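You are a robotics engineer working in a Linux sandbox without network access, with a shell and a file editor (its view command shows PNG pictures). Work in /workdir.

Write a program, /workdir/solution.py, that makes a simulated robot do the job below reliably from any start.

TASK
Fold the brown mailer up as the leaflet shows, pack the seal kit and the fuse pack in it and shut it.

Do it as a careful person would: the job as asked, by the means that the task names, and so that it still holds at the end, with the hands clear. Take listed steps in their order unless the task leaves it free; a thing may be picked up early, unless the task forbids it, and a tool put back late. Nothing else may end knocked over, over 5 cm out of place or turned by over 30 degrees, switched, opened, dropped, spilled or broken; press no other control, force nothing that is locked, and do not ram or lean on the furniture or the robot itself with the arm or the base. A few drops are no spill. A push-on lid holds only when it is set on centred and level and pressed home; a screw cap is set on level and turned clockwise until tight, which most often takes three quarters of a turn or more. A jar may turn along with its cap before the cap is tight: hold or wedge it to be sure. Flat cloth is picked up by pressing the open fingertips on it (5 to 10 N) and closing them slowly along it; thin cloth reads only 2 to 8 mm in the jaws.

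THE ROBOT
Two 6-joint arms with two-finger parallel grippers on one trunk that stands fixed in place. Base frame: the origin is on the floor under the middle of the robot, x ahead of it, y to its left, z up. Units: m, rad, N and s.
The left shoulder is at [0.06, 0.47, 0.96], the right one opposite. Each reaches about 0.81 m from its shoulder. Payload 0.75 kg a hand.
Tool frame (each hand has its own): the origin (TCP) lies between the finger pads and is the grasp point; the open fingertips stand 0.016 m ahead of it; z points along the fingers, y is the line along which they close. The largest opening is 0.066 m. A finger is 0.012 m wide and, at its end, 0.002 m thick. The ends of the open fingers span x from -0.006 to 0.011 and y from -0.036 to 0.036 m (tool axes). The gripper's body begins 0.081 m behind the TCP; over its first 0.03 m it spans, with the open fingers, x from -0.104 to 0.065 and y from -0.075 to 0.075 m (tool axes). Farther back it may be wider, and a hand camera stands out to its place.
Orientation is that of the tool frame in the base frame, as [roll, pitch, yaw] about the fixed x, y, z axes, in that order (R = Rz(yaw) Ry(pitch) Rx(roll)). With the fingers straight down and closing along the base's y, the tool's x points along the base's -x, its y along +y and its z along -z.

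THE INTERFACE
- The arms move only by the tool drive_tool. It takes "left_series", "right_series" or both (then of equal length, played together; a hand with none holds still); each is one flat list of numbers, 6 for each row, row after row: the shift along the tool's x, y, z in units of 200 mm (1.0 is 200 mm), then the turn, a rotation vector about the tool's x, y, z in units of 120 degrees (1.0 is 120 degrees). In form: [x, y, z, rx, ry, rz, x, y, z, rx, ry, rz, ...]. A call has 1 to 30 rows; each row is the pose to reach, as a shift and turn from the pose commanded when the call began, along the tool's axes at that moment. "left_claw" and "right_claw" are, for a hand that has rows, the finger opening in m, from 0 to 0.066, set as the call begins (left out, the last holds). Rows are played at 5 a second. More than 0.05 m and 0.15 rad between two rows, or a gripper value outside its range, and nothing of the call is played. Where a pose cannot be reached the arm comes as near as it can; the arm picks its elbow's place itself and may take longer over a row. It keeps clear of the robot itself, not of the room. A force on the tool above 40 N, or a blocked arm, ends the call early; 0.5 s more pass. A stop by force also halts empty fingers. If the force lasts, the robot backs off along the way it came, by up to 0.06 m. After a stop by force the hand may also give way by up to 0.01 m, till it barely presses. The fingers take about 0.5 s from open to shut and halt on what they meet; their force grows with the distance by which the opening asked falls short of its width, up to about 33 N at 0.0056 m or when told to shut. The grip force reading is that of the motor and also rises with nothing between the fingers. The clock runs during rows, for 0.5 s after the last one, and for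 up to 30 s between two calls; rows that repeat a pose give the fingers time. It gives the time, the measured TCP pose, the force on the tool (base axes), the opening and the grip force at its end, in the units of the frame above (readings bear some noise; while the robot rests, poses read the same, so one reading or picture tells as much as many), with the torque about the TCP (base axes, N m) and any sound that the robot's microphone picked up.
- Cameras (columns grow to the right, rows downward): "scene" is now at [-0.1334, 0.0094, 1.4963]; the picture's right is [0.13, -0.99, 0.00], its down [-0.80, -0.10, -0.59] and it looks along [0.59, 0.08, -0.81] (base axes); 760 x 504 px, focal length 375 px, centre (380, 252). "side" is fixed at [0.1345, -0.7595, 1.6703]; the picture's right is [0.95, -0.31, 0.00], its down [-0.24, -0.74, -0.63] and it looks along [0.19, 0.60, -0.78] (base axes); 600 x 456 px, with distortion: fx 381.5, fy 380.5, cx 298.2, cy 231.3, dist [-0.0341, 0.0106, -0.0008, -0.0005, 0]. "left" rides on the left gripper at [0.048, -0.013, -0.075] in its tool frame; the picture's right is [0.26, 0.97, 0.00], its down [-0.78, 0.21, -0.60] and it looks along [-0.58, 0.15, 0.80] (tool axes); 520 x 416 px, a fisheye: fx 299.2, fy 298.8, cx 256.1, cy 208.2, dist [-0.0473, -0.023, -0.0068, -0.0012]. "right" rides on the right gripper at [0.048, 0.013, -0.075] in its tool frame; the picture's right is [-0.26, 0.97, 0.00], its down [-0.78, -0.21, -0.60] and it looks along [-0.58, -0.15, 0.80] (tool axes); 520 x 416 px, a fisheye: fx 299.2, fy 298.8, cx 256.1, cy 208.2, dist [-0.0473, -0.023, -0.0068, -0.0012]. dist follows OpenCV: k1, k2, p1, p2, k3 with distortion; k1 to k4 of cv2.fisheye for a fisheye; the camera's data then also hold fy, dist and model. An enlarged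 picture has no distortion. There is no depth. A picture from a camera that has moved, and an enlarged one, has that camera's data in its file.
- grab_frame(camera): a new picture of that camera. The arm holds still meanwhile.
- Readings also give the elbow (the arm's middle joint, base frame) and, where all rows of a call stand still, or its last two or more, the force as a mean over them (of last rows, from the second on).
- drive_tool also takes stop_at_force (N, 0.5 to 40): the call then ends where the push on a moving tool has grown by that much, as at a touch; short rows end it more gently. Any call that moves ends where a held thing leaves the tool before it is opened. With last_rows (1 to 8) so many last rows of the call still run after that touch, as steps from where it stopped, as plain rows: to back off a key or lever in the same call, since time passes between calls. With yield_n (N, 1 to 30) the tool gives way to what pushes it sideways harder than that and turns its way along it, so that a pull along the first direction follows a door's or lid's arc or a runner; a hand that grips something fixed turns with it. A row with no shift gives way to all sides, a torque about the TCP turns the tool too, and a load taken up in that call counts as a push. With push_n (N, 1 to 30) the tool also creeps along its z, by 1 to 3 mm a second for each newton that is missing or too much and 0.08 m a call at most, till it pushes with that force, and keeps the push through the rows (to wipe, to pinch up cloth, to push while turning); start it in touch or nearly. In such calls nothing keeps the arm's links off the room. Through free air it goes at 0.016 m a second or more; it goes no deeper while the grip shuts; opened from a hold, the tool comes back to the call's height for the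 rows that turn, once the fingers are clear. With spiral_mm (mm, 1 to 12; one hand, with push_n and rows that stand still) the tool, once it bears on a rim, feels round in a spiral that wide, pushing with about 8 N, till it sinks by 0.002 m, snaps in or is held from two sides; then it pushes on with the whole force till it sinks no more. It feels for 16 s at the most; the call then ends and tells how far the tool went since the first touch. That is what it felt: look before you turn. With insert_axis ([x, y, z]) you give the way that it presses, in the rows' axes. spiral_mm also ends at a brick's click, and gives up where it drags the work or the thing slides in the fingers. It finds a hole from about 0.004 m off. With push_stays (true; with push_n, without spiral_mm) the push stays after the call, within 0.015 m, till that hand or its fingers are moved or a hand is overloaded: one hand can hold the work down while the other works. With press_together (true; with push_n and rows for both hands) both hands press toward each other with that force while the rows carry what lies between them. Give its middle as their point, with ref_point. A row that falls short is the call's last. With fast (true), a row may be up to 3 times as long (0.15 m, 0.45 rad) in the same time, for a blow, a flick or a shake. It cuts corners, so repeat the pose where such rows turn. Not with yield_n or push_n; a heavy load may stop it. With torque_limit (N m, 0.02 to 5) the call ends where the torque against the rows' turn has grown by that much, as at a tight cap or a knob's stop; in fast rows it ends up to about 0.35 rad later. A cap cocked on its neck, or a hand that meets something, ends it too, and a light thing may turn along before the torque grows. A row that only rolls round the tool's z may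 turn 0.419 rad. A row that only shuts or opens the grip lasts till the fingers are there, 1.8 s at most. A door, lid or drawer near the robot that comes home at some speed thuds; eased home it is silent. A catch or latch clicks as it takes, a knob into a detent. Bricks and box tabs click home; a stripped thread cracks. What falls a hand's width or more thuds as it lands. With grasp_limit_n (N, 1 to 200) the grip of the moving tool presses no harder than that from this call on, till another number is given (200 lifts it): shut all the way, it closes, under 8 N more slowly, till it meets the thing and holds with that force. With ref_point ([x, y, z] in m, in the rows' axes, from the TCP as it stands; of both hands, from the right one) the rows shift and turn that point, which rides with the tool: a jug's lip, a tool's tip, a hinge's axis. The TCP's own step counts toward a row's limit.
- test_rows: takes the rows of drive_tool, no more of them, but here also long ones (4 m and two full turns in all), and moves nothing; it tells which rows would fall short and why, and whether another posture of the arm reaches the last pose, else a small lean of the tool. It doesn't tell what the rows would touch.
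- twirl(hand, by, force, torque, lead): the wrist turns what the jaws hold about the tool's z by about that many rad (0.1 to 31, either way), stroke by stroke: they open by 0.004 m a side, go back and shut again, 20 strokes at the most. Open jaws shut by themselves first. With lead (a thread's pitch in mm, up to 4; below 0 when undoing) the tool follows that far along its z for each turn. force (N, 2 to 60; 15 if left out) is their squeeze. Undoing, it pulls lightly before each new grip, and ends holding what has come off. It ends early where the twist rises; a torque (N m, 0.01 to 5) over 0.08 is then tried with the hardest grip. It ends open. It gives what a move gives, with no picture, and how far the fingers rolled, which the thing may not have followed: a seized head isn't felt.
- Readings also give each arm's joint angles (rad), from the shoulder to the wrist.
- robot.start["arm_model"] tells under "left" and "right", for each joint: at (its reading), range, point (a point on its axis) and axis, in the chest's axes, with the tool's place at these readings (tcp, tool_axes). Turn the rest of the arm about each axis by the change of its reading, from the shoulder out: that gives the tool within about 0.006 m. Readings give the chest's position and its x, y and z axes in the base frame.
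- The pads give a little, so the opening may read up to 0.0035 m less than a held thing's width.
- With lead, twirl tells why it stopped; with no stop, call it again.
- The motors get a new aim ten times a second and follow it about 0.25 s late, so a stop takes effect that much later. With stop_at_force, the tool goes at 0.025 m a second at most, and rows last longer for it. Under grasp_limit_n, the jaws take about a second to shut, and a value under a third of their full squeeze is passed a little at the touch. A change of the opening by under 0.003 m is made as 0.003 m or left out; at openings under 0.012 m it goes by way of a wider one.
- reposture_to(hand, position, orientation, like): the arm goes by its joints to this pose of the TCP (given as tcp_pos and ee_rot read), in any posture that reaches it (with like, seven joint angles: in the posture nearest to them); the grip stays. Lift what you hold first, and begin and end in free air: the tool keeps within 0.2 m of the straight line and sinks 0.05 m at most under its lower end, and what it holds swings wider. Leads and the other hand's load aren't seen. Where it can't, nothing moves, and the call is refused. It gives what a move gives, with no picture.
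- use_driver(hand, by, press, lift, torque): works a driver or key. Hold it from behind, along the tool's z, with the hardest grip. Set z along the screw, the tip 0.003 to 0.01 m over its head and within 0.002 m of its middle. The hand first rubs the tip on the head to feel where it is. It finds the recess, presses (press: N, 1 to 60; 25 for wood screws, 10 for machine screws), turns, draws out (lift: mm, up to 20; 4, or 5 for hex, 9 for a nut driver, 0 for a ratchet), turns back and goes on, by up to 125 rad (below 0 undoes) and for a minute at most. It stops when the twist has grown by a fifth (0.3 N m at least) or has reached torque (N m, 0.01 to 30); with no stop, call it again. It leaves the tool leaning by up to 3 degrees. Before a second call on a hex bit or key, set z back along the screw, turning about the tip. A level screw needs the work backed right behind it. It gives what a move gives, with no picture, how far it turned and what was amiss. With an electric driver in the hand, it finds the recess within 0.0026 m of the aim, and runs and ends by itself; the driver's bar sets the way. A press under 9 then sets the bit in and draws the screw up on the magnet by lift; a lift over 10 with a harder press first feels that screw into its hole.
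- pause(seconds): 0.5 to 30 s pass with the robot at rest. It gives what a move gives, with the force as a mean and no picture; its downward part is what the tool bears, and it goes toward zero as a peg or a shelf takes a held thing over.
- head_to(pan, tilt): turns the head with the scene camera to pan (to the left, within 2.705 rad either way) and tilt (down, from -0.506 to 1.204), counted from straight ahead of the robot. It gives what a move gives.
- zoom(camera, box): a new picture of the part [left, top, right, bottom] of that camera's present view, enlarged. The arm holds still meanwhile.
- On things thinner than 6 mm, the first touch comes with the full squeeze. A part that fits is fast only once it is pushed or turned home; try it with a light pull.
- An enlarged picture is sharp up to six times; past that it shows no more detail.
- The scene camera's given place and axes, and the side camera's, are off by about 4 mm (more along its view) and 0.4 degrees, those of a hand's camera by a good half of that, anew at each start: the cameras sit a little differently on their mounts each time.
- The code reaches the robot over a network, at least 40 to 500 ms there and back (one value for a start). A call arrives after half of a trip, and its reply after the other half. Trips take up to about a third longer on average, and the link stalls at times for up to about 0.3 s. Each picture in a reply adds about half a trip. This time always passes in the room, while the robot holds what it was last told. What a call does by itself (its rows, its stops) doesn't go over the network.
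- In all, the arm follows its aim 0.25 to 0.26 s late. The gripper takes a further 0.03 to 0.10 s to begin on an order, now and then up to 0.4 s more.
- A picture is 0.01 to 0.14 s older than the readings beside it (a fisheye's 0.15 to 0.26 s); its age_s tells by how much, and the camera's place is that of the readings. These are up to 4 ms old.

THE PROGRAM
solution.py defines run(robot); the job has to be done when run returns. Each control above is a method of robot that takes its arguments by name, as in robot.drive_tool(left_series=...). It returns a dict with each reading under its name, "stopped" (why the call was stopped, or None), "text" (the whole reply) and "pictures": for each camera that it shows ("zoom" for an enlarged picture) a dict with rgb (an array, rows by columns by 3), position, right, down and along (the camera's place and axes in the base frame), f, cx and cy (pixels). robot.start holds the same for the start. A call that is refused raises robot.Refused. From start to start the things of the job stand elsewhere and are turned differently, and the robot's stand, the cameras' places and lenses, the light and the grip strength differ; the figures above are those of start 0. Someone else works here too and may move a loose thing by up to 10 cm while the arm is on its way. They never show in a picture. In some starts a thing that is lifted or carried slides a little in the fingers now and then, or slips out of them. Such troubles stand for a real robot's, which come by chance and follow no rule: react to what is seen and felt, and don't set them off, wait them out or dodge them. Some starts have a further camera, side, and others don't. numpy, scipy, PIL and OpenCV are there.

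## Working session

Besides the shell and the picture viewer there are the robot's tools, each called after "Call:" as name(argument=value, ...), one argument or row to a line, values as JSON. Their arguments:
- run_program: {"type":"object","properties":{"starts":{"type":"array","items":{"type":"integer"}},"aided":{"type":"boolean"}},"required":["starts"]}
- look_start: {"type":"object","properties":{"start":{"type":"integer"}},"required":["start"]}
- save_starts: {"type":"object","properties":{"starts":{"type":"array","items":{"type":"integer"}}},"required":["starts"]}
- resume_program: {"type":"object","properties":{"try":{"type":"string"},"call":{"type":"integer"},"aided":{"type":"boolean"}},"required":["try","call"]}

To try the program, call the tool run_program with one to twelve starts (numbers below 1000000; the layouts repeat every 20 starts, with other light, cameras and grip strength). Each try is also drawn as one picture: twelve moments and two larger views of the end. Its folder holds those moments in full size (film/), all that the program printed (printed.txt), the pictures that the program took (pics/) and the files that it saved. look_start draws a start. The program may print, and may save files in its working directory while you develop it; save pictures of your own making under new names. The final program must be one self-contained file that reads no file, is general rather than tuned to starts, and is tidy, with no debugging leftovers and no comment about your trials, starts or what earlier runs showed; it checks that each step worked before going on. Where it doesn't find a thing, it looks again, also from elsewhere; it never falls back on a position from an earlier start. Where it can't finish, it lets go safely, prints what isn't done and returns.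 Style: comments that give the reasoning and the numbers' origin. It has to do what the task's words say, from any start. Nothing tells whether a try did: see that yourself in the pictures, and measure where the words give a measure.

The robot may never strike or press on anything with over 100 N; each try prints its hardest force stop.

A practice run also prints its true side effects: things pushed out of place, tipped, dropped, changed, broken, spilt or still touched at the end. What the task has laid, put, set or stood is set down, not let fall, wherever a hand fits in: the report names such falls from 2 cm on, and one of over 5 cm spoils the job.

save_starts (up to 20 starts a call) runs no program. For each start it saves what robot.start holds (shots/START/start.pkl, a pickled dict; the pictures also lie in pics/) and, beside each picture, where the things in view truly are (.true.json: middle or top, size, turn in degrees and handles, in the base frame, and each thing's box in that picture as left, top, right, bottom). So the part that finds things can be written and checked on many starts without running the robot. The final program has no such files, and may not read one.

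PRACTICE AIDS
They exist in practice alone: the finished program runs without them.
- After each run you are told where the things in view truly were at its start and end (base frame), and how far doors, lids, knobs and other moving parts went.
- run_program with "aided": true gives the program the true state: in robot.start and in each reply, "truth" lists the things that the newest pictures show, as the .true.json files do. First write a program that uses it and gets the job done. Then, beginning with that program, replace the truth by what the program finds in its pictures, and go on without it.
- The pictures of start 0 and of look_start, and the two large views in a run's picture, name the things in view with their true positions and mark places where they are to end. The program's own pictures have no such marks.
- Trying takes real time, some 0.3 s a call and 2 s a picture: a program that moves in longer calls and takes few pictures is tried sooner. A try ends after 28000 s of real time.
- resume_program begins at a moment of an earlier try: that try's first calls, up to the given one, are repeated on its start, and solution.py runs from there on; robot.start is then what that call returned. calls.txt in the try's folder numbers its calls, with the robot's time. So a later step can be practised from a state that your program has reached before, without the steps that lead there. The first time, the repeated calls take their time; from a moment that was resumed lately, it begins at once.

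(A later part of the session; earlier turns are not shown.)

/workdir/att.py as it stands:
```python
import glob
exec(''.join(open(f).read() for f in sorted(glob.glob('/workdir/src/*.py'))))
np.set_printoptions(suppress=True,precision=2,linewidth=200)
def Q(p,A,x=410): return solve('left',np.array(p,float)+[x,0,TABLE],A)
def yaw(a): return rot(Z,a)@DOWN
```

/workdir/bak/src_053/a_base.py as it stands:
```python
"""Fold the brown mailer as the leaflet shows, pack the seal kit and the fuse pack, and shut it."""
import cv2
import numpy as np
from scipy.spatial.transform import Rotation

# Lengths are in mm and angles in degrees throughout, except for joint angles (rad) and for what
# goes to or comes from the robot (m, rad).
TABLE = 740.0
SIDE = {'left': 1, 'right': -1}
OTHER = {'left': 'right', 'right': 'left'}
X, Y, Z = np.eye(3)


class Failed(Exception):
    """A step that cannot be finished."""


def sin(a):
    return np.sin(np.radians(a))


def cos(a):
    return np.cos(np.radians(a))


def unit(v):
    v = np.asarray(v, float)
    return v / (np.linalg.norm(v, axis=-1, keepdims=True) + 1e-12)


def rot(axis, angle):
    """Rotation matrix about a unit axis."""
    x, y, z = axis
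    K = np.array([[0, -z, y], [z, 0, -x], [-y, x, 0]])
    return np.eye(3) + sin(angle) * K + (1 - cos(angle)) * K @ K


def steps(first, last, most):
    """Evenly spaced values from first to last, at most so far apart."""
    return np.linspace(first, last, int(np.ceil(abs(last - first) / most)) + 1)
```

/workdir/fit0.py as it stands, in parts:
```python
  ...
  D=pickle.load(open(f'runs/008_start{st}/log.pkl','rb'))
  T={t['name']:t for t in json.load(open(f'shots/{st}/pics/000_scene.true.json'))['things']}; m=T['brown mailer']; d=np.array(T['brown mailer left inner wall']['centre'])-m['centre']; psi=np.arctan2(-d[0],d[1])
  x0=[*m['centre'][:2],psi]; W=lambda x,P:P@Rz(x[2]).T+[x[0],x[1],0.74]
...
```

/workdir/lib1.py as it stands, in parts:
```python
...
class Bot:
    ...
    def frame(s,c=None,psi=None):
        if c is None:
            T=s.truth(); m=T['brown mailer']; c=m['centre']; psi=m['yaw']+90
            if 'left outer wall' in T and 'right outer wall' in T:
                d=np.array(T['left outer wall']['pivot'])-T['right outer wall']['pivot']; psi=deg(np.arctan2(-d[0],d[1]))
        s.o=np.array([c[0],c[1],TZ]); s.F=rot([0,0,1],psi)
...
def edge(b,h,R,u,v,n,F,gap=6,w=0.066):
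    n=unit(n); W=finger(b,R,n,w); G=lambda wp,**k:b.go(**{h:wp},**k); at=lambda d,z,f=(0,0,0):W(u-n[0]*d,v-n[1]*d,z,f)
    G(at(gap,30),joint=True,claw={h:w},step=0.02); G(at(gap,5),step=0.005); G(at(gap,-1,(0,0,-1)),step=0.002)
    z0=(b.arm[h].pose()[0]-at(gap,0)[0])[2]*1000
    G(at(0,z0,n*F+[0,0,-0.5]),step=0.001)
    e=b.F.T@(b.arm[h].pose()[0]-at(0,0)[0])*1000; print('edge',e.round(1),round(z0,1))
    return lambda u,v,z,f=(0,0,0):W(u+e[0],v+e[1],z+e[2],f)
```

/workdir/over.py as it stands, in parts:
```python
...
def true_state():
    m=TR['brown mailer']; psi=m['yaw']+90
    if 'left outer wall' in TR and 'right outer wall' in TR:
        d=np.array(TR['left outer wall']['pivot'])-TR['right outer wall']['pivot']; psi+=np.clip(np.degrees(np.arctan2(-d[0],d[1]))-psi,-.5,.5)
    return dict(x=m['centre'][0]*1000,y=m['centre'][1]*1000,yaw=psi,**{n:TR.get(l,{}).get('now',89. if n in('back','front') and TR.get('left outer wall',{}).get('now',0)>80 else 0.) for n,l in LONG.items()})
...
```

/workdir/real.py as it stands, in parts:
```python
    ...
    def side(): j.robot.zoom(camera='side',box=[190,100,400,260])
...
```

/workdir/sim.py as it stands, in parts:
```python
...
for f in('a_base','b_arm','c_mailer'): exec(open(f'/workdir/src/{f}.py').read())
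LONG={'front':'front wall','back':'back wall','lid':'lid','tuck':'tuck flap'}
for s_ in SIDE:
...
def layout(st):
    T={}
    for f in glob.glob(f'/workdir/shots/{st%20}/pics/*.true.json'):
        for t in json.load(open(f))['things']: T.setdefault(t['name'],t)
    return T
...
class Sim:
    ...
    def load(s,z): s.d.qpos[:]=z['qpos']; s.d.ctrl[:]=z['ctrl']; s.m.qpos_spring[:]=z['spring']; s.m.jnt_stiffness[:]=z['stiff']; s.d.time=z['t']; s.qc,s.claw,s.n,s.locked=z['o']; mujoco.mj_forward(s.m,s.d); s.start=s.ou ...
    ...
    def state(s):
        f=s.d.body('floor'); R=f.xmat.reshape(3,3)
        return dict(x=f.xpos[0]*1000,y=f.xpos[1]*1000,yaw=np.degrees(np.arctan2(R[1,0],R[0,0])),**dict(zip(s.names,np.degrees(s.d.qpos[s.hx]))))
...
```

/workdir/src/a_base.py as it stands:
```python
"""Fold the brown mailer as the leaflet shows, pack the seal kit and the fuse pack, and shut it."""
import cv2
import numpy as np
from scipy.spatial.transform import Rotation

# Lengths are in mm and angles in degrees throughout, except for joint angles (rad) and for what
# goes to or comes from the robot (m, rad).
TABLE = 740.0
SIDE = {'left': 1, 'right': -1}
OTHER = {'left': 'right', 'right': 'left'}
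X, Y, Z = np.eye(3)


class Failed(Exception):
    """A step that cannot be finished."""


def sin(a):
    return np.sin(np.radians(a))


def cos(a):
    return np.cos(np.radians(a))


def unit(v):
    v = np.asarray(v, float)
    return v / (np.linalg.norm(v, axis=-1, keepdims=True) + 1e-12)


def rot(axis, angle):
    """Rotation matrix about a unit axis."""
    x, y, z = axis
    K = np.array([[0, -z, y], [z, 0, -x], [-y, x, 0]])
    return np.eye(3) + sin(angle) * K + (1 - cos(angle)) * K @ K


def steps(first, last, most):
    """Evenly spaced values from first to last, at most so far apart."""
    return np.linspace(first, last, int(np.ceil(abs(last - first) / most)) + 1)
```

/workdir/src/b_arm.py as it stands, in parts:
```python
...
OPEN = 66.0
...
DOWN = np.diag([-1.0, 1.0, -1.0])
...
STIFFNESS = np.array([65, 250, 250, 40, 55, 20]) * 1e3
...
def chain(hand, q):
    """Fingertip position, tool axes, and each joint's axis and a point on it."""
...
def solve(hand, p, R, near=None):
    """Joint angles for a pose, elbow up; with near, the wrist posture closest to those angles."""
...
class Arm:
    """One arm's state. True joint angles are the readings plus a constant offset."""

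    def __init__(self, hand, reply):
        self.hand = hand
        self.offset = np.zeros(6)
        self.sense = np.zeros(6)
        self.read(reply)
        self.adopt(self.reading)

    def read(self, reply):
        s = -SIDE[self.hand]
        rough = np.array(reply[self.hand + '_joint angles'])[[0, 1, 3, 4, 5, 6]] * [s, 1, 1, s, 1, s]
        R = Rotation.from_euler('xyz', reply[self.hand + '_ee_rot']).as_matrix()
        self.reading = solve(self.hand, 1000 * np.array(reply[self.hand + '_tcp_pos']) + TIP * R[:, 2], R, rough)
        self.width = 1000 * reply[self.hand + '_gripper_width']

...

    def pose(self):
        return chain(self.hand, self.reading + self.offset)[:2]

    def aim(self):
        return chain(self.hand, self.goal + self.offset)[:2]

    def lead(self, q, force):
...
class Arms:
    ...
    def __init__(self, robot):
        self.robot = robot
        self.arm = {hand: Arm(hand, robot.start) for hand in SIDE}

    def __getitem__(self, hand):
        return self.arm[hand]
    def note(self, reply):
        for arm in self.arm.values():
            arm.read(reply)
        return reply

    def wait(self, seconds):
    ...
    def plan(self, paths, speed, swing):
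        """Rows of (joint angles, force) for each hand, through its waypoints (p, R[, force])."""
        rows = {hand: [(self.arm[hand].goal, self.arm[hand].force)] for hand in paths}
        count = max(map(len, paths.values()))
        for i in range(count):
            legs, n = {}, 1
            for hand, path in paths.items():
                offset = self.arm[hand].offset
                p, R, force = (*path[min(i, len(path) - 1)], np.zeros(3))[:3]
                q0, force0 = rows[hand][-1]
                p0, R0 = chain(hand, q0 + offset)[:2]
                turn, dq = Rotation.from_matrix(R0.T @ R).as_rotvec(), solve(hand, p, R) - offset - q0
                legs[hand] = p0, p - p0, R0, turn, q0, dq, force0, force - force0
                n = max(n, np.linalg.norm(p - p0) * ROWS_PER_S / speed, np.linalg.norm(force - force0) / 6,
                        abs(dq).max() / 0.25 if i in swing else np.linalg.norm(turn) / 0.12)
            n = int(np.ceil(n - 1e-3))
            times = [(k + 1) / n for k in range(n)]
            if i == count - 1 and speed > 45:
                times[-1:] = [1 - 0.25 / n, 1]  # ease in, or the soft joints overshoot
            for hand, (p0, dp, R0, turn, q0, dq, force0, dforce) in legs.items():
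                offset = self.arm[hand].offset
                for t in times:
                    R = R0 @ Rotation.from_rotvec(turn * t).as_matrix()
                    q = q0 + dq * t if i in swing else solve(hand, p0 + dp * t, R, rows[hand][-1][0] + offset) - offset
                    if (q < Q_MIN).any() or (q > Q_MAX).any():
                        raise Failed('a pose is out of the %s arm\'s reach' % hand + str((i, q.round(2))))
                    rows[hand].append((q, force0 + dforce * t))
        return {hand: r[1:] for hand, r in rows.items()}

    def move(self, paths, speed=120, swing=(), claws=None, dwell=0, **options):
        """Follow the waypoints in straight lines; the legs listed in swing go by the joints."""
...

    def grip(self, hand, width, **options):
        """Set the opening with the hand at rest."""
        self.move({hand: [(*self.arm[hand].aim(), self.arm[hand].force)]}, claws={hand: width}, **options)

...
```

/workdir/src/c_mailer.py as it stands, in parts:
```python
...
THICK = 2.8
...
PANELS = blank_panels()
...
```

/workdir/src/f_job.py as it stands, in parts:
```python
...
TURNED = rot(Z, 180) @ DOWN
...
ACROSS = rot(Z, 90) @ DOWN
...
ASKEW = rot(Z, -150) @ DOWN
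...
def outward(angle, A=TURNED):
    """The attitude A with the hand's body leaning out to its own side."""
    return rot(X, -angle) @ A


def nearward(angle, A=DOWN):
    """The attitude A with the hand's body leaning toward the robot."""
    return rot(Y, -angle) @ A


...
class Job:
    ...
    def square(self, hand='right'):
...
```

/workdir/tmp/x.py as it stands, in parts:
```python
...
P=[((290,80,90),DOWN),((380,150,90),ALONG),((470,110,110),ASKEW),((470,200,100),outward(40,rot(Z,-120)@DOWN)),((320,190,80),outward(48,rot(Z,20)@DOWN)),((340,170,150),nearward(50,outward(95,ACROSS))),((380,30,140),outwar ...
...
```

View /workdir/tmp/a.png

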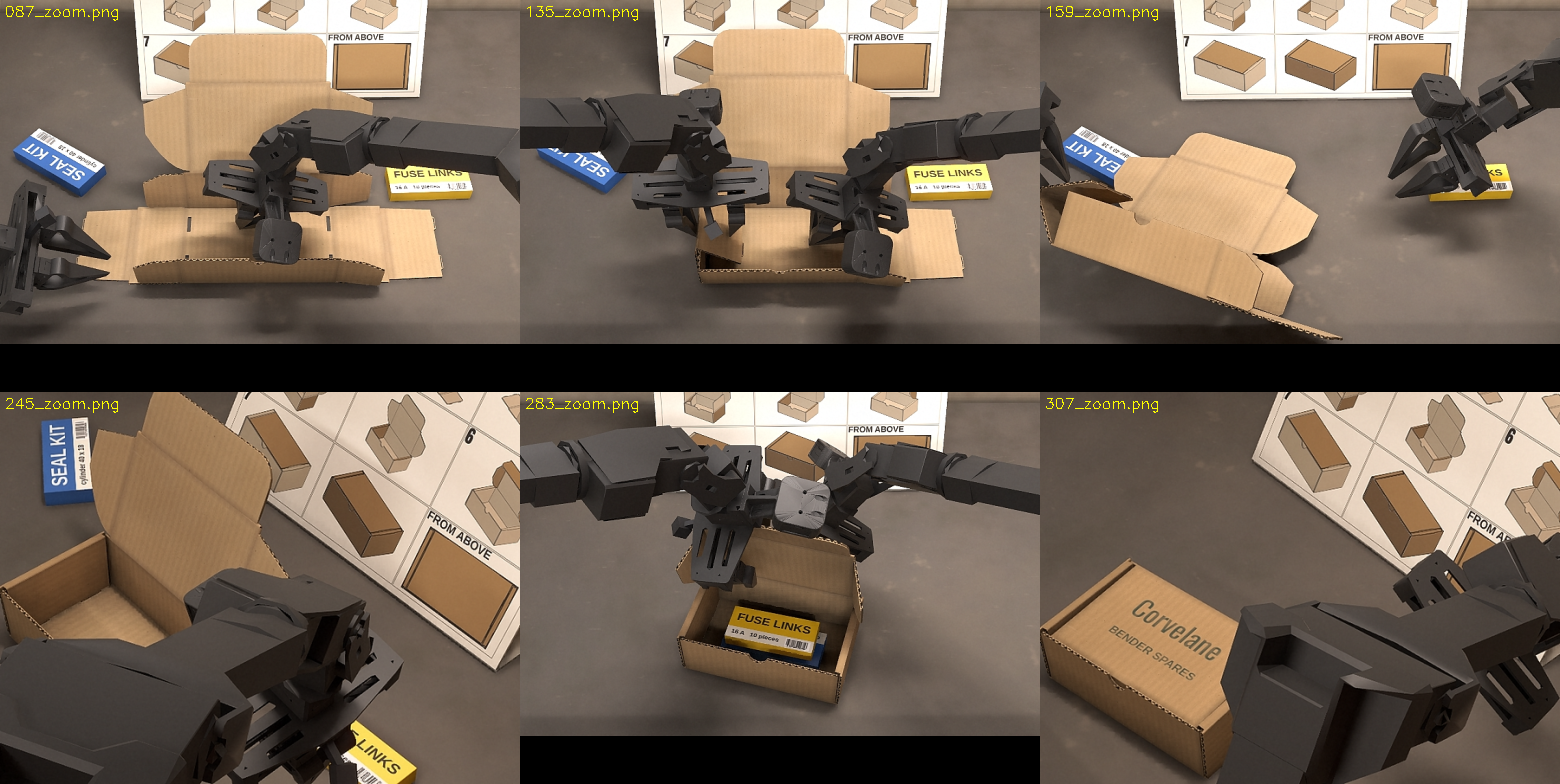

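```bash
cd /workdir && sed -i 's/^from scipy.spatial.transform import Rotation/from scipy.optimize import differential_evolution, least_squares\nfrom scipy.spatial.transform import Rotation/' src/a_base.py && cat > src/d_view.py <<'E'

def rim_points():
    """Points along all cut edges: each one's panel and, in the flat, itself, a neighbour along
    the edge and a neighbour outside it."""
    names, points = [], []
    for name, (parent, _, _, outline) in PANELS.items():
        for a, b in zip(outline, outline[1:]) if parent else ():
            along = unit(b - a)
            out = np.array([along[1], -along[0]])
            out *= np.sign(out @ (a - outline.mean(axis=0)))
            for t in steps(0, np.linalg.norm(b - a), 4)[1:-1]:
                p = a + t * along
                if not any(owner == name and abs(p @ way[:2] - crease) < 1 for owner, way, crease, _ in PANELS.values()):
                    names.append(name)
                    points.append([(*q, THICK) for q in (p, p + along, p + out)])
    return np.array(names), np.array(points)


RIM_PANEL, RIM = rim_points()


def on_table(points, pose):
    """Points of a thing that lies at (x, y, yaw), in the base frame."""
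    return points @ rot(Z, pose[2]).T + [pose[0], pose[1], TABLE]


# ---------------------------------------------------------------------------------------------
# Pictures
# ---------------------------------------------------------------------------------------------
def corners(low, high):
    return np.array([(x, y, z) for x in (low[0], high[0]) for y in (low[1], high[1]) for z in (low[2], high[2])], float)


def twisted(frame, twist):
    """A frame (origin, axes), shifted and turned in its own axes by six numbers."""
    return frame[0] + frame[1] @ twist[:3], frame[1] @ cv2.Rodrigues(np.radians(twist[3:]))[0]


def twist_between(first, last):
    return np.r_[(last[0] - first[0]) @ first[1], Rotation.from_matrix(first[1].T @ last[1]).as_rotvec(degrees=True)]


def search(score, middle, reach, rounds=25):
    """The best numbers within reach of the middle, by a global search."""
    bounds = np.c_[np.subtract(middle, reach), np.add(middle, reach)]
    return differential_evolution(lambda x: -score(x), bounds, maxiter=rounds, popsize=12, recombination=0.9,
                                  tol=0, polish=False, seed=0, x0=middle).x


class View:
    """A picture with its camera. Where it tells nothing, its values are NaN."""

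    def __init__(self, picture):
        axes = np.array([picture[key] for key in ('right', 'down', 'along')]).T
        self.frame = 1000 * np.array(picture['position']), Rotation.from_matrix(axes).as_matrix()
        self.focal = np.array([picture['f'], picture.get('fy', picture['f'])])
        self.centre = np.array([picture['cx'], picture['cy']]) - 0.5
        self.fisheye = picture['dist'] if picture.get('model') == 'fisheye' else None
        red, green, blue = cv2.split(cv2.GaussianBlur(np.asarray(picture['rgb'], np.float32), (0, 0), 0.8))
        self.grey = (red + green + blue) / 3
        self.warmth = (red - blue) / (red + blue + 10)

    def project(self, points, frame=None):
        origin, axes = frame or self.frame
        d = (points - origin) @ axes
        if self.fisheye is None:
            return d[..., :2] / d[..., 2:] * self.focal + self.centre
        r = np.hypot(d[..., :1], d[..., 1:2]) + 1e-9
        angle = np.minimum(np.arctan2(r, d[..., 2:]), 1.25)
        return d[..., :2] / r * angle * np.polyval([*self.fisheye[::-1], 1], angle**2) * self.focal + self.centre

    def hide(self, bodies):
        """Blank out what lies behind these convex bodies."""
        for body in bodies:
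            for image in (self.grey, self.warmth):
                cv2.fillConvexPoly(image, cv2.convexHull(self.project(body).astype(np.int32)), np.nan)

    @staticmethod
    def sample(image, pixels):
        return cv2.remap(image, pixels.astype(np.float32), None, cv2.INTER_LINEAR, borderValue=np.nan)

    def contrast(self, pixels):
        """How many of these pairs of pixels have the first on card and the second on the table."""
        inside, outside = self.sample(self.warmth, pixels).T
        return np.nansum(np.clip((inside - outside) / 0.12, -1, 1))

    def fit_edges(self, rim, start, spread, reaches):
        """Adjust some numbers till the rim that they give lies on the picture's bright-to-dark edges.

        Each round looks so many pixels to either side. Gives the numbers, their covariance and
        which points found an edge.
        """
        x, prior = np.array(start, float), np.diag(1 / np.square(spread, dtype=float))
        for reach in reaches:
            at, along, out = np.moveaxis(rim(x), 1, 0)
            normal = unit((along - at) @ [[0, 1], [-1, 0]])
            normal *= np.sign((normal * (out - at)).sum(axis=1, keepdims=True))
            shifts = np.arange(-reach - 1, reach + 1.1, 0.25)
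            profile = self.sample(self.grey, at[:, None] + normal[:, None] * shifts[:, None])
            drop = np.nan_to_num(profile[:, :-6] + profile[:, 1:-5] - profile[:, 5:-1] - profile[:, 6:]) / 2
            seen, found = drop.max(axis=1) > 10, shifts[3:-3][drop.argmax(axis=1)]
            slope = np.stack([((rim(x + 0.01 * e)[:, 0] - at) * normal).sum(axis=1) / 0.01 for e in np.eye(len(x))], 1)
            step = 0 * x
            for scale in np.geomspace(reach, max(0.7, reach / 5), 6):
                weight = seen / (1 + ((found - slope @ step) / scale)**2)**2
                information = slope.T * weight @ slope + prior
                step = np.linalg.solve(information, slope.T @ (weight * found) - prior @ (x - start))
            x += step
        return x, np.linalg.inv(information), weight > 0.1


E
cat > src/e_sight.py <<'E'
# ---------------------------------------------------------------------------------------------
# Calibration
# ---------------------------------------------------------------------------------------------
DECK = corners((0, -600, 813), (184, 600, 836))
PAIRS = np.concatenate([RIM[k::9, :1] + (RIM[k::9, 2:] - RIM[k::9, :1]) * [[-d], [d]] for k, d in ((0, 5), (3, 13), (6, 28))])
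# How far off each thing usually is: the joints' readings (rad), a hand's camera and the scene camera.
JOINT_SPREAD = np.array([15, 15, 15, 40, 40, 40]) * 1e-3
MOUNT_SPREAD = np.array([2.5, 2.5, 3.5, 0.25, 0.25, 0.25])
SCENE_SPREAD = np.array([4, 4, 7, 0.4, 0.4, 0.4])


def fingers(width):
    """The two fingers as bodies in the fingertip frame, with a margin."""
    return [np.array([(x * half, s * (width / 2 + y), -back) for x in (-1, 1)
                      for back, half, ys in ((-4, 10, (-4, 7)), (30, 21, (0, 19)), (63, 32, (4, 31)), (92, 26, (4, 31))) for y in ys])
            for s in (-1, 1)]


def find_blank(view):
    """Where the flat blank lies, as (x, y, yaw)."""
    rough = search(lambda pose: view.contrast(view.project(on_table(PAIRS, pose))), (330, 0, 0), (180, 280, 55), 40)
    pose, _, found = view.fit_edges(lambda pose: view.project(on_table(RIM, pose)), rough, (10, 10, 3), (8, 4, 3))
    return pose, found.sum()


class Sighting:
    """A picture of the flat blank, which tells where its camera truly was."""

    def __init__(self, view, hand=None, reading=None):
        self.view, self.hand, self.reading = view, hand, reading
        if hand:
            p, R = chain(hand, reading)[:2]
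            self.mount = (view.frame[0] - p) @ R, R.T @ view.frame[1]
            view.hide(p + finger @ R.T for finger in fingers(OPEN))

    def camera(self, offset):
        if not self.hand:
            return self.view.frame
        p, R = chain(self.hand, self.reading + offset)[:2]
        return p + R @ self.mount[0], R @ self.mount[1]

    def measure(self, frame, pose):
        rim = on_table(RIM, pose)
        twist, covariance, found = self.view.fit_edges(
            lambda twist: self.view.project(rim, twisted(frame, twist)), np.zeros(6), [10] * 3 + [3] * 3, (12, 7, 4, 3))
        origin, axes = twisted(frame, twist)
        self.seen = (origin - on_table(0 * Z, pose)) @ rot(Z, pose[2]), rot(Z, -pose[2]) @ axes
        # The links give a little, differently in each posture.
        slack = np.diag([0.5] * 3 + [0.2] * 3)**2 * bool(self.hand)
        self.weight, self.found = np.linalg.inv(np.linalg.cholesky(covariance + slack)), found.sum()

    def misfit(self, frame, pose):
        return self.weight @ twist_between((on_table(self.seen[0], pose), rot(Z, pose[2]) @ self.seen[1]), frame)


def adjust(sightings, pose):
    """The blank's pose, the scene camera's error and each arm's joint offsets that explain the sightings."""
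    joints = {None: slice(0, 0), 'left': slice(9, 15), 'right': slice(21, 27)}
    mount = {None: slice(3, 9), 'left': slice(15, 21), 'right': slice(27, 33)}
    spread = np.concatenate([(30, 30, 5), SCENE_SPREAD] + [JOINT_SPREAD, MOUNT_SPREAD] * 2)
    usual = np.r_[pose, np.zeros(30)]
    x, pairs = usual.copy(), on_table(PAIRS, pose)

    def camera(s, x):
        return twisted(s.camera(x[joints[s.hand]]), x[mount[s.hand]])

    def misfits(x):
        return np.concatenate([s.misfit(camera(s, x), x[:3]) for s in sightings] + [(x - usual) / spread])

    for hand in SIDE:
        x[joints[hand]] = search(lambda offset: sum(
            s.view.contrast(s.view.project(pairs, s.camera(offset))) for s in sightings if s.hand == hand),
            np.zeros(6), 3.2 * JOINT_SPREAD, 18)
    for _ in range(2):
        for s in sightings:
            s.measure(camera(s, x), x[:3])
        x = least_squares(misfits, x, x_scale=spread, loss='soft_l1', f_scale=2.5).x
    return x, misfits


E
cat > tmp/cal.py <<'E'
import sys,pickle,time; sys.path.insert(0,'/workdir')
from att import *
np.set_printoptions(precision=1)
for a in sys.argv[1:]: exec(a)
for st in (3,8,18):
    D=pickle.load(open(f'/workdir/runs/055_start{st}/cal.pkl','rb')); t=time.time()
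    v=View(D['blank']); v.hide([DECK]); pose,n=find_blank(v)
    S=[Sighting(v)]+[Sighting(View(p),h,q) for h,q,p in D['tour']]
    x,m=adjust(S,pose); r=m(x); print(st,pose,n,'->',x[:3],D['truth']['brown mailer']['centre'],'%.1fs'%(time.time()-t)); print('  scene',x[3:9].round(2),'L',x[9:15]*1000,x[15:21],'R',x[21:27]*1000,x[27:])
    print('  found',[int(s.found) for s in S],'chi',np.sqrt((r[:90].reshape(-1,6)**2).mean(1)),'all %.2f'%np.sqrt((r[:90]**2).mean()))
J=np.array([(m(x+e*1e-5)-r)/1e-5 for e in np.eye(33)]).T; C=np.linalg.inv(J.T@J); print('sd',np.sqrt(np.diag(C))[:3],np.sqrt(np.diag(C))[9:15]*1000)
for p,A in(((400,150,0),DOWN),((480,150,0),TURNED),((400,200,0),outward(48,DOWN)),((410,-40,0),outward(25,ASKEW)),((380,70,140),nearward(140,outward(110,ACROSS)))):
    q=Q(p,A,0); f=lambda x:(chain('left',q+x[9:15])[0]-on_table(0*Z,x[:3]))@rot(Z,x[2]); G=np.array([(f(x+e*1e-5)-f(x))/1e-5 for e in np.eye(33)]).T; print(p,np.sqrt(np.diag(G@C@G.T)))
E
python tmp/cal.py
```

```text
3 [363.1 123.6  29.3] 371 -> [364.6 126.4  29.8] [0.366, 0.125, 0.741] 8.9s
  scene [ 0.1 -5.2  4.5 -0.2 -0.2 -0.5] L [-1.1 -1.2  1.5 10.7  7.8 14.5] [-1.9 -0.5 -0.4 -0.1 -0.1 -0. ] R [ 17.7   0.6  -0.7 -26.3 -15.4 -74.3] [ 1.   2.7 -3.9 -0.   0.  -0. ]
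  found [443, 278, 155, 230, 212, 265, 209, 94, 123, 279, 271, 337, 170, 419, 266] chi [0.3 0.5 0.5 0.3 0.8 0.4 0.7 6.3 0.7 0.6 0.7 0.6 0.3 0.7 0.5] all 1.71
8 [246.  -36.7  23.9] 327 -> [251.8 -30.6  22.9] [0.254, -0.029, 0.741] 5.9s
  scene [-5.  -4.2  4.1  0.1  0.1  0.9] L [-19.   -2.2   5.7   6.4 -38.7  17.6] [-2.6  1.1 -2.4 -0.1 -0.1 -0.1] R [-21.3  -3.9   5.8  24.   30.9 -37.9] [-1.   2.4 -1.5 -0.1 -0.1 -0.1]
  found [326, 153, 255, 145, 239, 234, 285, 263, 210, 241, 207, 234, 220, 243, 252] chi [0.3 0.4 0.5 1.1 0.3 0.4 0.5 0.4 0.3 0.5 0.7 0.4 0.6 0.4 0.7] all 0.55
18 [329.8 138.7  -8.4] 317 -> [330.9 144.7  -8.4] [0.326, 0.144, 0.741] 4.7s
  scene [ 0.9 -7.6  6.  -0.5 -0.5  0.1] L [ 26.9  -5.8   9.  -54.9 -16.6  -3.8] [-1.2 -0.3 -1.3 -0.1  0.2  0.1] R [-17.2  -4.5   5.   61.7 -36.7 -41. ] [-0.   0.3 -1.2  0.2 -0.1 -0.1]
  found [428, 257, 193, 224, 155, 197, 234, 98, 126, 243, 239, 263, 190, 396, 298] chi [0.3 1.2 0.4 0.8 0.4 1.2 0.7 0.4 0.4 0.5 0.5 0.7 0.5 0.6 0.9] all 0.69
sd [0.7 0.7 0.1] [1.4 2.5 3.5 1.7 1.8 4.9]
(400, 150, 0) [0.3 0.4 0.6]
(480, 150, 0) [0.4 0.5 0.6]
(400, 200, 0) [0.4 0.5 0.5]
(410, -40, 0) [0.4 0.4 0.7]
(380, 70, 140) [0.4 0.4 0.6]
```

```bash
cd /workdir && cat > tmp/cal2.py <<'E'
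import sys,pickle,time,os; sys.path.insert(0,'/workdir')
from att import *
np.set_printoptions(precision=1)
if not os.path.exists('tmp/cal2.pkl'):
  O={}
  for st in (3,8,18):
    D=pickle.load(open(f'/workdir/runs/055_start{st}/cal.pkl','rb'))
    v=View(D['blank']); v.hide([DECK]); pose,n=find_blank(v)
    S=[Sighting(v)]+[Sighting(View(p),h,q) for h,q,p in D['tour']]
    x,m=adjust(S,pose); O[st]=S,x,D['truth']
  pickle.dump(O,open('tmp/cal2.pkl','wb'))
O=pickle.load(open('tmp/cal2.pkl','rb'))
from sim import layout
data=[]
for st,(S,x,T) in O.items():
    T={k.replace('brown mailer ',''):t for k,t in layout(st).items()}
    C={'brown mailer':(0,0),'left inner wall':(0,200),'right inner wall':(0,-200),'left wall top':(0,165.5),'right wall top':(0,-165.5),'left outer wall':(0,130),'right outer wall':(0,-130),'back wall':(91,0),'front wall':(-91,0),'lid':(179.7,0),'tuck flap':(264.5,0)}
    K=[k for k in C if k in T]; f=least_squares(lambda p:(on_table(np.array([(*C[k],1) for k in K]),p)-[np.array(T[k]['centre'])*1000 for k in K]).ravel(),x[:3]); pose=f.x; print(st,pose.round(2),x[:3].round(2))
    for h in SIDE:
        rows=[]; k=9 if h=='left' else 21; last=None
        for s in S:
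            if s.hand!=h: continue
            d=np.sign(s.reading-(last if last is not None else solve(h,np.array([330,520.*SIDE[h],960]),DOWN))); last=s.reading
            if s.found<100: continue
            cam=twisted(s.camera(x[k:k+6]),x[k+6:k+12]); r=s.misfit(cam,pose); q=s.reading+x[k:k+6]; p,R,A,P=chain(h,q)
            tw=lambda t,w:s.weight@np.r_[t@cam[1],np.degrees(w)@cam[1]]
            J=np.array([tw(np.cross(a,cam[0]-o),a) for a,o in zip(A,P)]).T; Mt=s.weight
            r=r-J@x[k:k+6]-Mt@x[k+6:k+12]; g=np.cross(A,P[3]+100*R[:,2]-15*R[:,0]-P)[:,2]
            B={'off':J*JOINT_SPREAD,'mount':Mt*MOUNT_SPREAD,'base':np.array([tw(e,0*e) for e in np.eye(3)]).T*3,'basexy':np.array([tw(e,0*e) for e in np.eye(3)[:2]]).T*3,
               'roll':np.array([tw(np.cross(e,cam[0]-P[0]),e) for e in (X,Y)]).T*0.005,'len':np.array([tw(unit(P[2]-P[1]),0*X),tw(A[3],0*X)]).T*2,
               'flex':J*g*np.array([0,2,3,10,10,30])*1e-5,'lashg':J*np.tanh(g/5)*0.005,'lashd':J*d*0.003,'lash1':(J*d*0.003)[:,:1],'lash6':(J*np.tanh(g/3)*0.005)[:,5:],'scale':J*(q-[0,0,1.5,0,0,0])*0.005}
            rows.append((r,B))
        data.append((st,h,np.concatenate([r for r,_ in rows]),{n:np.vstack([B[n] for _,B in rows]) for n in rows[0][1]}))
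for ex in ([],['base'],['basexy'],['roll'],['len'],['flex'],['lashg'],['lashd'],['lash1'],['lash6'],['scale'],['base','roll'],['base','flex'],['base','lashg'],['base','lashd'],['base','scale']):
    L=[];Cs=[]
    for st,h,r,B in data:
        A=np.hstack([B[n] for n in ['off','mount']+ex]); H=A.T@A+np.eye(A.shape[1]); c=-np.linalg.solve(H,A.T@r); L.append((((r+A@c)**2).sum()+c@c,np.linalg.slogdet(H)[1])); Cs.append(c[12:])
    L=np.array(L); print(ex,L[:,0].round(),'chi %.0f ev %.0f'%(L[:,0].sum(),L.sum()))
    if ex in(['base'],['flex'],['len']): print(*Cs)
E
python tmp/cal2.py
```

```text
3 [366.  125.3  29.5] [364.6 126.4  29.8]
8 [253.5 -28.9  23.7] [251.8 -30.6  22.9]
18 [326.1 143.8  -8.7] [330.9 144.7  -8.4]
[] [ 21.  31.  51. 101.  44.  90.] chi 337 ev 671
['base'] [11. 21. 20. 22. 19. 19.] chi 113 ev 486
[ 1. -0.  0.] [-0.6  0.6 -0.5] [-1.8 -0.2  0.2] [ 2.3 -0.4  0.4] [-0.9  1.2  0.4] [-1.7 -0.6 -0.7]
['basexy'] [11. 22. 20. 23. 20. 22.] chi 119 ev 482
['roll'] [18. 26. 49. 95. 36. 89.] chi 314 ev 664
['len'] [18. 23. 41. 62. 22. 26.] chi 192 ev 550
[0.6 0.3] [-0.8  0.6] [-1.  -0.7] [2.  0.3] [-1.1 -1.6] [-2.6 -0.6]
['flex'] [18. 25. 45. 94. 34. 85.] chi 300 ev 676
[-0.   0.2  0.2  0.1 -0.5 -0.2] [-0.   0.3  0.9 -0.3  0.1  0.8] [-0.  -0.5  0.1 -0.3 -0.4  1.2] [-0.  -0.2 -0.   0.7  0.  -1.6] [-0.  -0.3 -1.5  0.4 -0.1 -0.2] [-0.   0.4 -0.3 -0.3  0.3  1.1]
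['lashg'] [20. 27. 47. 94. 43. 81.] chi 311 ev 683
['lashd'] [16. 29. 44. 78. 35. 83.] chi 285 ev 701
['lash1'] [20. 30. 49. 87. 42. 87.] chi 315 ev 667
['lash6'] [21. 31. 47. 97. 43. 88.] chi 326 ev 671
['scale'] [18. 27. 44. 87. 30. 85.] chi 291 ev 682
['base', 'roll'] [10. 16. 20. 20. 18. 17.] chi 101 ev 489
['base', 'flex'] [ 9. 18. 17. 21. 16. 19.] chi 100 ev 513
['base', 'lashg'] [11. 19. 19. 22. 19. 19.] chi 108 ev 518
['base', 'lashd'] [ 9. 20. 18. 19. 16. 18.] chi 100 ev 552
['base', 'scale'] [10. 18. 16. 19. 16. 18.] chi 98 ev 523
```

```bash
cd /workdir && python - <<'E'
import pickle
for st in (3,8,18):
    s=pickle.load(open(f'shots/{st}/start.pkl','rb')); m=s['arm_model']
    for h in('left','right'):
        a=m[h]; J=a['joints'] if isinstance(a,dict) else a
        print(st,h,[j['point'] for j in J[:2]],J[0]['axis'],s['chest position'])
E
```

```text
Traceback (most recent call last):
  File "<stdin>", line 5, in <module>
KeyError: 'joints'
```

```bash
cd /workdir && python - <<'E'
import pickle
for st in (3,8,18):
    s=pickle.load(open(f'shots/{st}/start.pkl','rb')); m=s['arm_model']
    for h in('left','right'):
        a=m[h]; print(st,h,a['point'][:2],a['axis'][0],s['chest position'])
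E
```

```text
3 left [[0.06, 0.47, -0.0481], [0.06, 0.47, 0.0]] [0.0, 0.0, -1.0] [0.0, -0.0001, 0.9599]
3 right [[0.06, -0.47, -0.048], [0.06, -0.47, 0.0]] [0.0, 0.0, 1.0] [0.0, -0.0001, 0.9599]
8 left [[0.06, 0.47, -0.048], [0.06, 0.47, 0.0]] [0.0, 0.0, -1.0] [0.0002, 0.0, 0.9601]
8 right [[0.06, -0.47, -0.0481], [0.06, -0.47, 0.0]] [0.0, 0.0, 1.0] [0.0002, 0.0, 0.9601]
18 left [[0.06, 0.47, -0.048], [0.06, 0.47, 0.0]] [0.0, 0.0, -1.0] [-0.0001, 0.0, 0.9598]
18 right [[0.06, -0.47, -0.0481], [0.06, -0.47, 0.0]] [0.0, 0.0, 1.0] [-0.0001, 0.0, 0.9598]
```

```bash
cd /workdir && python - <<'E'
s=open('src/b_arm.py').read()
s=s.replace('''    """One arm's state. True joint angles are the readings plus a constant offset."""''','''    """One arm's state. Its joints truly stand a constant offset from their readings, and its
    base a constant shift from where it is said to be."""''')
s=s.replace("        self.offset = np.zeros(6)\n","        self.offset, self.shift = np.zeros(6), np.zeros(3)\n")
s=s.replace('''    def pose(self):
        return chain(self.hand, self.reading + self.offset)[:2]

    def aim(self):
        return chain(self.hand, self.goal + self.offset)[:2]
''','''    def forward(self, q):
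        p, R = chain(self.hand, q + self.offset)[:2]
        return p + self.shift, R

    def inverse(self, p, R, near=None):
        return solve(self.hand, p - self.shift, R, near) - self.offset

    def pose(self):
        return self.forward(self.reading)

    def aim(self):
        return self.forward(self.goal)
''')
s=s.replace('''                offset = self.arm[hand].offset
                p, R, force = (*path''','''                p, R, force = (*path''')
s=s.replace("p0, R0 = chain(hand, q0 + offset)[:2]","p0, R0 = self.arm[hand].forward(q0)").replace("solve(hand, p, R) - offset - q0","self.arm[hand].inverse(p, R) - q0")
s=s.replace('''                offset = self.arm[hand].offset
                for t in times''','''                for t in times''').replace("solve(hand, p0 + dp * t, R, rows[hand][-1][0] + offset) - offset","self.arm[hand].inverse(p0 + dp * t, R, rows[hand][-1][0])")
s=s[:s.index("    def grip(")]+'''    def stay(self, hand):
        return (*self.arm[hand].aim(), self.arm[hand].force)

    def grip(self, hands, width, **options):
        """Set the opening with the hands at rest; in motion, the robot may take it for a lost hold."""
        hands = [hands] if isinstance(hands, str) else hands
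        self.move({hand: [self.stay(hand)] for hand in hands}, claws={hand: width for hand in hands}, **options)

    def insist(self, most):
        """Push harder, with at most so many N, till the fingertips are where they were sent."""
        for _ in range(2):
            paths = {}
            for hand, arm in self.arm.items():
                p, _, axes, points = chain(hand, arm.goal)
                lever = np.cross(axes, p - points)
                force = arm.force + np.linalg.solve(lever.T / STIFFNESS @ lever, arm.aim()[0] - arm.pose()[0])
                paths[hand] = [(*arm.aim(), force * min(1, most / np.linalg.norm(force)))]
            self.move(paths, dwell=1)


'''
s=s.replace('''        self.arm = {hand: Arm(hand, robot.start) for hand in SIDE}
''','''        self.arm = {hand: Arm(hand, robot.start) for hand in SIDE}
        self.clicks = 0
''').replace('''            arm.read(reply)
        return reply''','''            arm.read(reply)
        self.clicks += str(reply.get('heard')).count('click')
        return reply''')
open('src/b_arm.py','w').write(s)

s=open('src/e_sight.py').read()
s=s[:s.index("def adjust(")]+'''def adjust(sightings, pose):
    """The errors that explain the sightings best.

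    Gives the blank's pose and, for each camera, its twist on its mount, the offsets of its arm's
    joints and the shift of its arm's base.
    """
    spread = np.concatenate([(30, 30, 5), SCENE_SPREAD] + [MOUNT_SPREAD, JOINT_SPREAD, BASE_SPREAD] * 2)
    usual = np.r_[pose, np.zeros(36)]
    x, pairs = usual.copy(), on_table(PAIRS, pose)

    def errors(x):
        return {None: (x[3:9], None, None), 'left': np.split(x[9:24], [6, 12]), 'right': np.split(x[24:], [6, 12])}

    def misfits(x):
        error = errors(x)
        return np.concatenate([s.misfit(s.camera(*error[s.hand]), x[:3]) for s in sightings] + [(x - usual) / spread])

    for hand in SIDE:
        twist, offset, shift = errors(x)[hand]
        offset[:] = search(lambda trial: sum(s.view.contrast(s.view.project(pairs, s.camera(twist, trial, shift)))
                                             for s in sightings if s.hand == hand), offset, 3.2 * JOINT_SPREAD, 18)
    for reaches in ((14, 8, 4, 3), (5, 3, 3)):
        for s in sightings:
            s.measure(s.camera(*errors(x)[s.hand]), x[:3], reaches)
        x = least_squares(misfits, x, x_scale=spread, loss='cauchy', f_scale=reaches[0] / 2).x
    agreeing = [s.hand for s, misfit in zip(sightings, misfits(x)[:-len(x)].reshape(-1, 6))
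                if s.found > 70 and abs(misfit).max() < 4]
    if min(agreeing.count(hand) for hand in SIDE) < 5:
        raise Failed('the cameras do not agree on where the blank lies')
    return x[:3], errors(x)


'''
s=s.replace('''    def camera(self, offset):
        if not self.hand:
            return self.view.frame
        p, R = chain(self.hand, self.reading + offset)[:2]
        return p + R @ self.mount[0], R @ self.mount[1]

    def measure(self, frame, pose):''','''    def camera(self, twist, offset, shift):
        if not self.hand:
            return twisted(self.view.frame, twist)
        p, R = chain(self.hand, self.reading + offset)[:2]
        return twisted((p + shift + R @ self.mount[0], R @ self.mount[1]), twist)

    def measure(self, frame, pose, reaches):''').replace("(12, 7, 4, 3))","reaches)").replace("[0.5] * 3 + [0.2] * 3","[0.4] * 3 + [0.15] * 3")
s=s.replace("MOUNT_SPREAD = np","BASE_SPREAD = np.array([4, 4, 1])\nMOUNT_SPREAD = np").replace("the joints' readings (rad), a hand's","the joints' readings (rad), an arm's base, a hand's")
open('src/e_sight.py','w').write(s)
E
cat > tmp/cal.py <<'E'
import sys,pickle,time; sys.path.insert(0,'/workdir')
import att
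from att import *
np.set_printoptions(precision=1); K=[]
def ls(*a,**k): K.append(least_squares(*a,**k)); return K[-1]
att.least_squares=ls
for st in (3,8,18):
    D=pickle.load(open(f'/workdir/runs/055_start{st}/cal.pkl','rb')); t=time.time()
    v=View(D['blank']); v.hide([DECK]); pose,n=find_blank(v)
    S=[Sighting(v)]+[Sighting(View(p),h,q) for h,q,p in D['tour']]
    p,e=adjust(S,pose); r=K[-1].fun; x=K[-1].x; print(st,pose,n,'->',p,D['truth']['brown mailer']['centre'],'%.1fs'%(time.time()-t),K[-2].nfev,K[-1].nfev); print('  scene',e[None][0].round(2),*[(e[h][1]*1000,e[h][2]) for h in SIDE])
    print('  found',[int(s.found) for s in S],'chi',abs(r[:90].reshape(-1,6)).max(1),'all %.2f'%np.sqrt((r[:90]**2).mean()))
J=K[-1].jac; C=np.linalg.inv(J.T@J)
for p,A in(((400,150,0),DOWN),((480,150,0),TURNED),((400,200,0),outward(48,DOWN)),((410,-40,0),outward(25,ASKEW)),((380,70,140),nearward(140,outward(110,ACROSS))),((400,400,0),ACROSS)):
    q=Q(p,A,0); f=lambda x:(chain('left',q+x[15:21])[0]+x[21:24]-on_table(0*Z,x[:3]))@rot(Z,x[2]); G=np.array([(f(x+e*1e-5)-f(x))/1e-5 for e in np.eye(39)]).T; print(p,np.sqrt(np.diag(G@C@G.T)))
E
python tmp/cal.py
```

```text
3 [363.1 123.6  29.3] 371 -> [363.2 124.8  29.5] [0.366, 0.125, 0.741] 10.2s 20 11
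  scene [-0.3 -3.9  3.3 -0.2 -0.1 -0.2] (array([-5.1, -1.2,  2.5,  9.6,  8.2, 15. ]), array([ 0.3, -0.7, -0.2])) (array([ 13.1,  -0.2,   0.2, -26.4, -15.3, -74.3]), array([-4.3,  0.4, -0.5]))
  found [443, 278, 155, 231, 212, 265, 209, 94, 71, 275, 272, 335, 170, 417, 266] chi [0.3 1.  0.9 0.5 1.4 0.7 1.  0.5 4.4 1.3 1.1 1.5 0.3 1.2 1. ] all 0.76
8 [246.  -36.7  23.9] 327 -> [250.  -30.3  23.4] [0.254, -0.029, 0.741] 8.4s 12 4
  scene [-3.1 -2.4  2.9  0.1 -0.1  0.5] (array([ -8.8,  -0.8,   3.9,   6.9, -38.7,  17.5]), array([-7.3, -1.4,  0.4])) (array([-11.4,  -3.3,   5.2,  23.9,  30.9, -37.8]), array([ 2.4, -1.7,  0.3]))
  found [327, 155, 257, 145, 237, 233, 285, 263, 210, 242, 206, 235, 220, 241, 252] chi [0.3 0.7 0.7 2.8 0.5 0.6 0.8 0.9 0.6 1.2 1.3 0.7 1.9 0.6 1.6] all 0.61
18 [329.8 138.7  -8.4] 317 -> [328.1 144.1  -8.6] [0.326, 0.144, 0.741] 8.9s 17 9
  scene [ 0.5 -5.3  4.2 -0.5 -0.4  0.2] (array([ 20.3,  -4.1,   5.4, -55.1, -17.8,  -7.9]), array([-1.5,  3. ,  0.7])) (array([-14.3,  -6.8,   4.1,  61.6, -37.7, -36. ]), array([-2.9, -2.5, -0.7]))
  found [428, 257, 194, 222, 154, 203, 233, 103, 122, 243, 238, 265, 190, 395, 301] chi [0.4 1.5 1.3 1.  0.8 1.8 1.2 1.  0.5 0.5 0.7 1.2 0.6 1.3 1.6] all 0.59
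(400, 150, 0) [0.4 0.4 0.6]
(480, 150, 0) [0.4 0.5 0.7]
(400, 200, 0) [0.4 0.6 0.5]
(410, -40, 0) [0.5 0.4 0.8]
(380, 70, 140) [0.4 0.5 0.5]
(400, 400, 0) [0.7 0.6 0.6]
```

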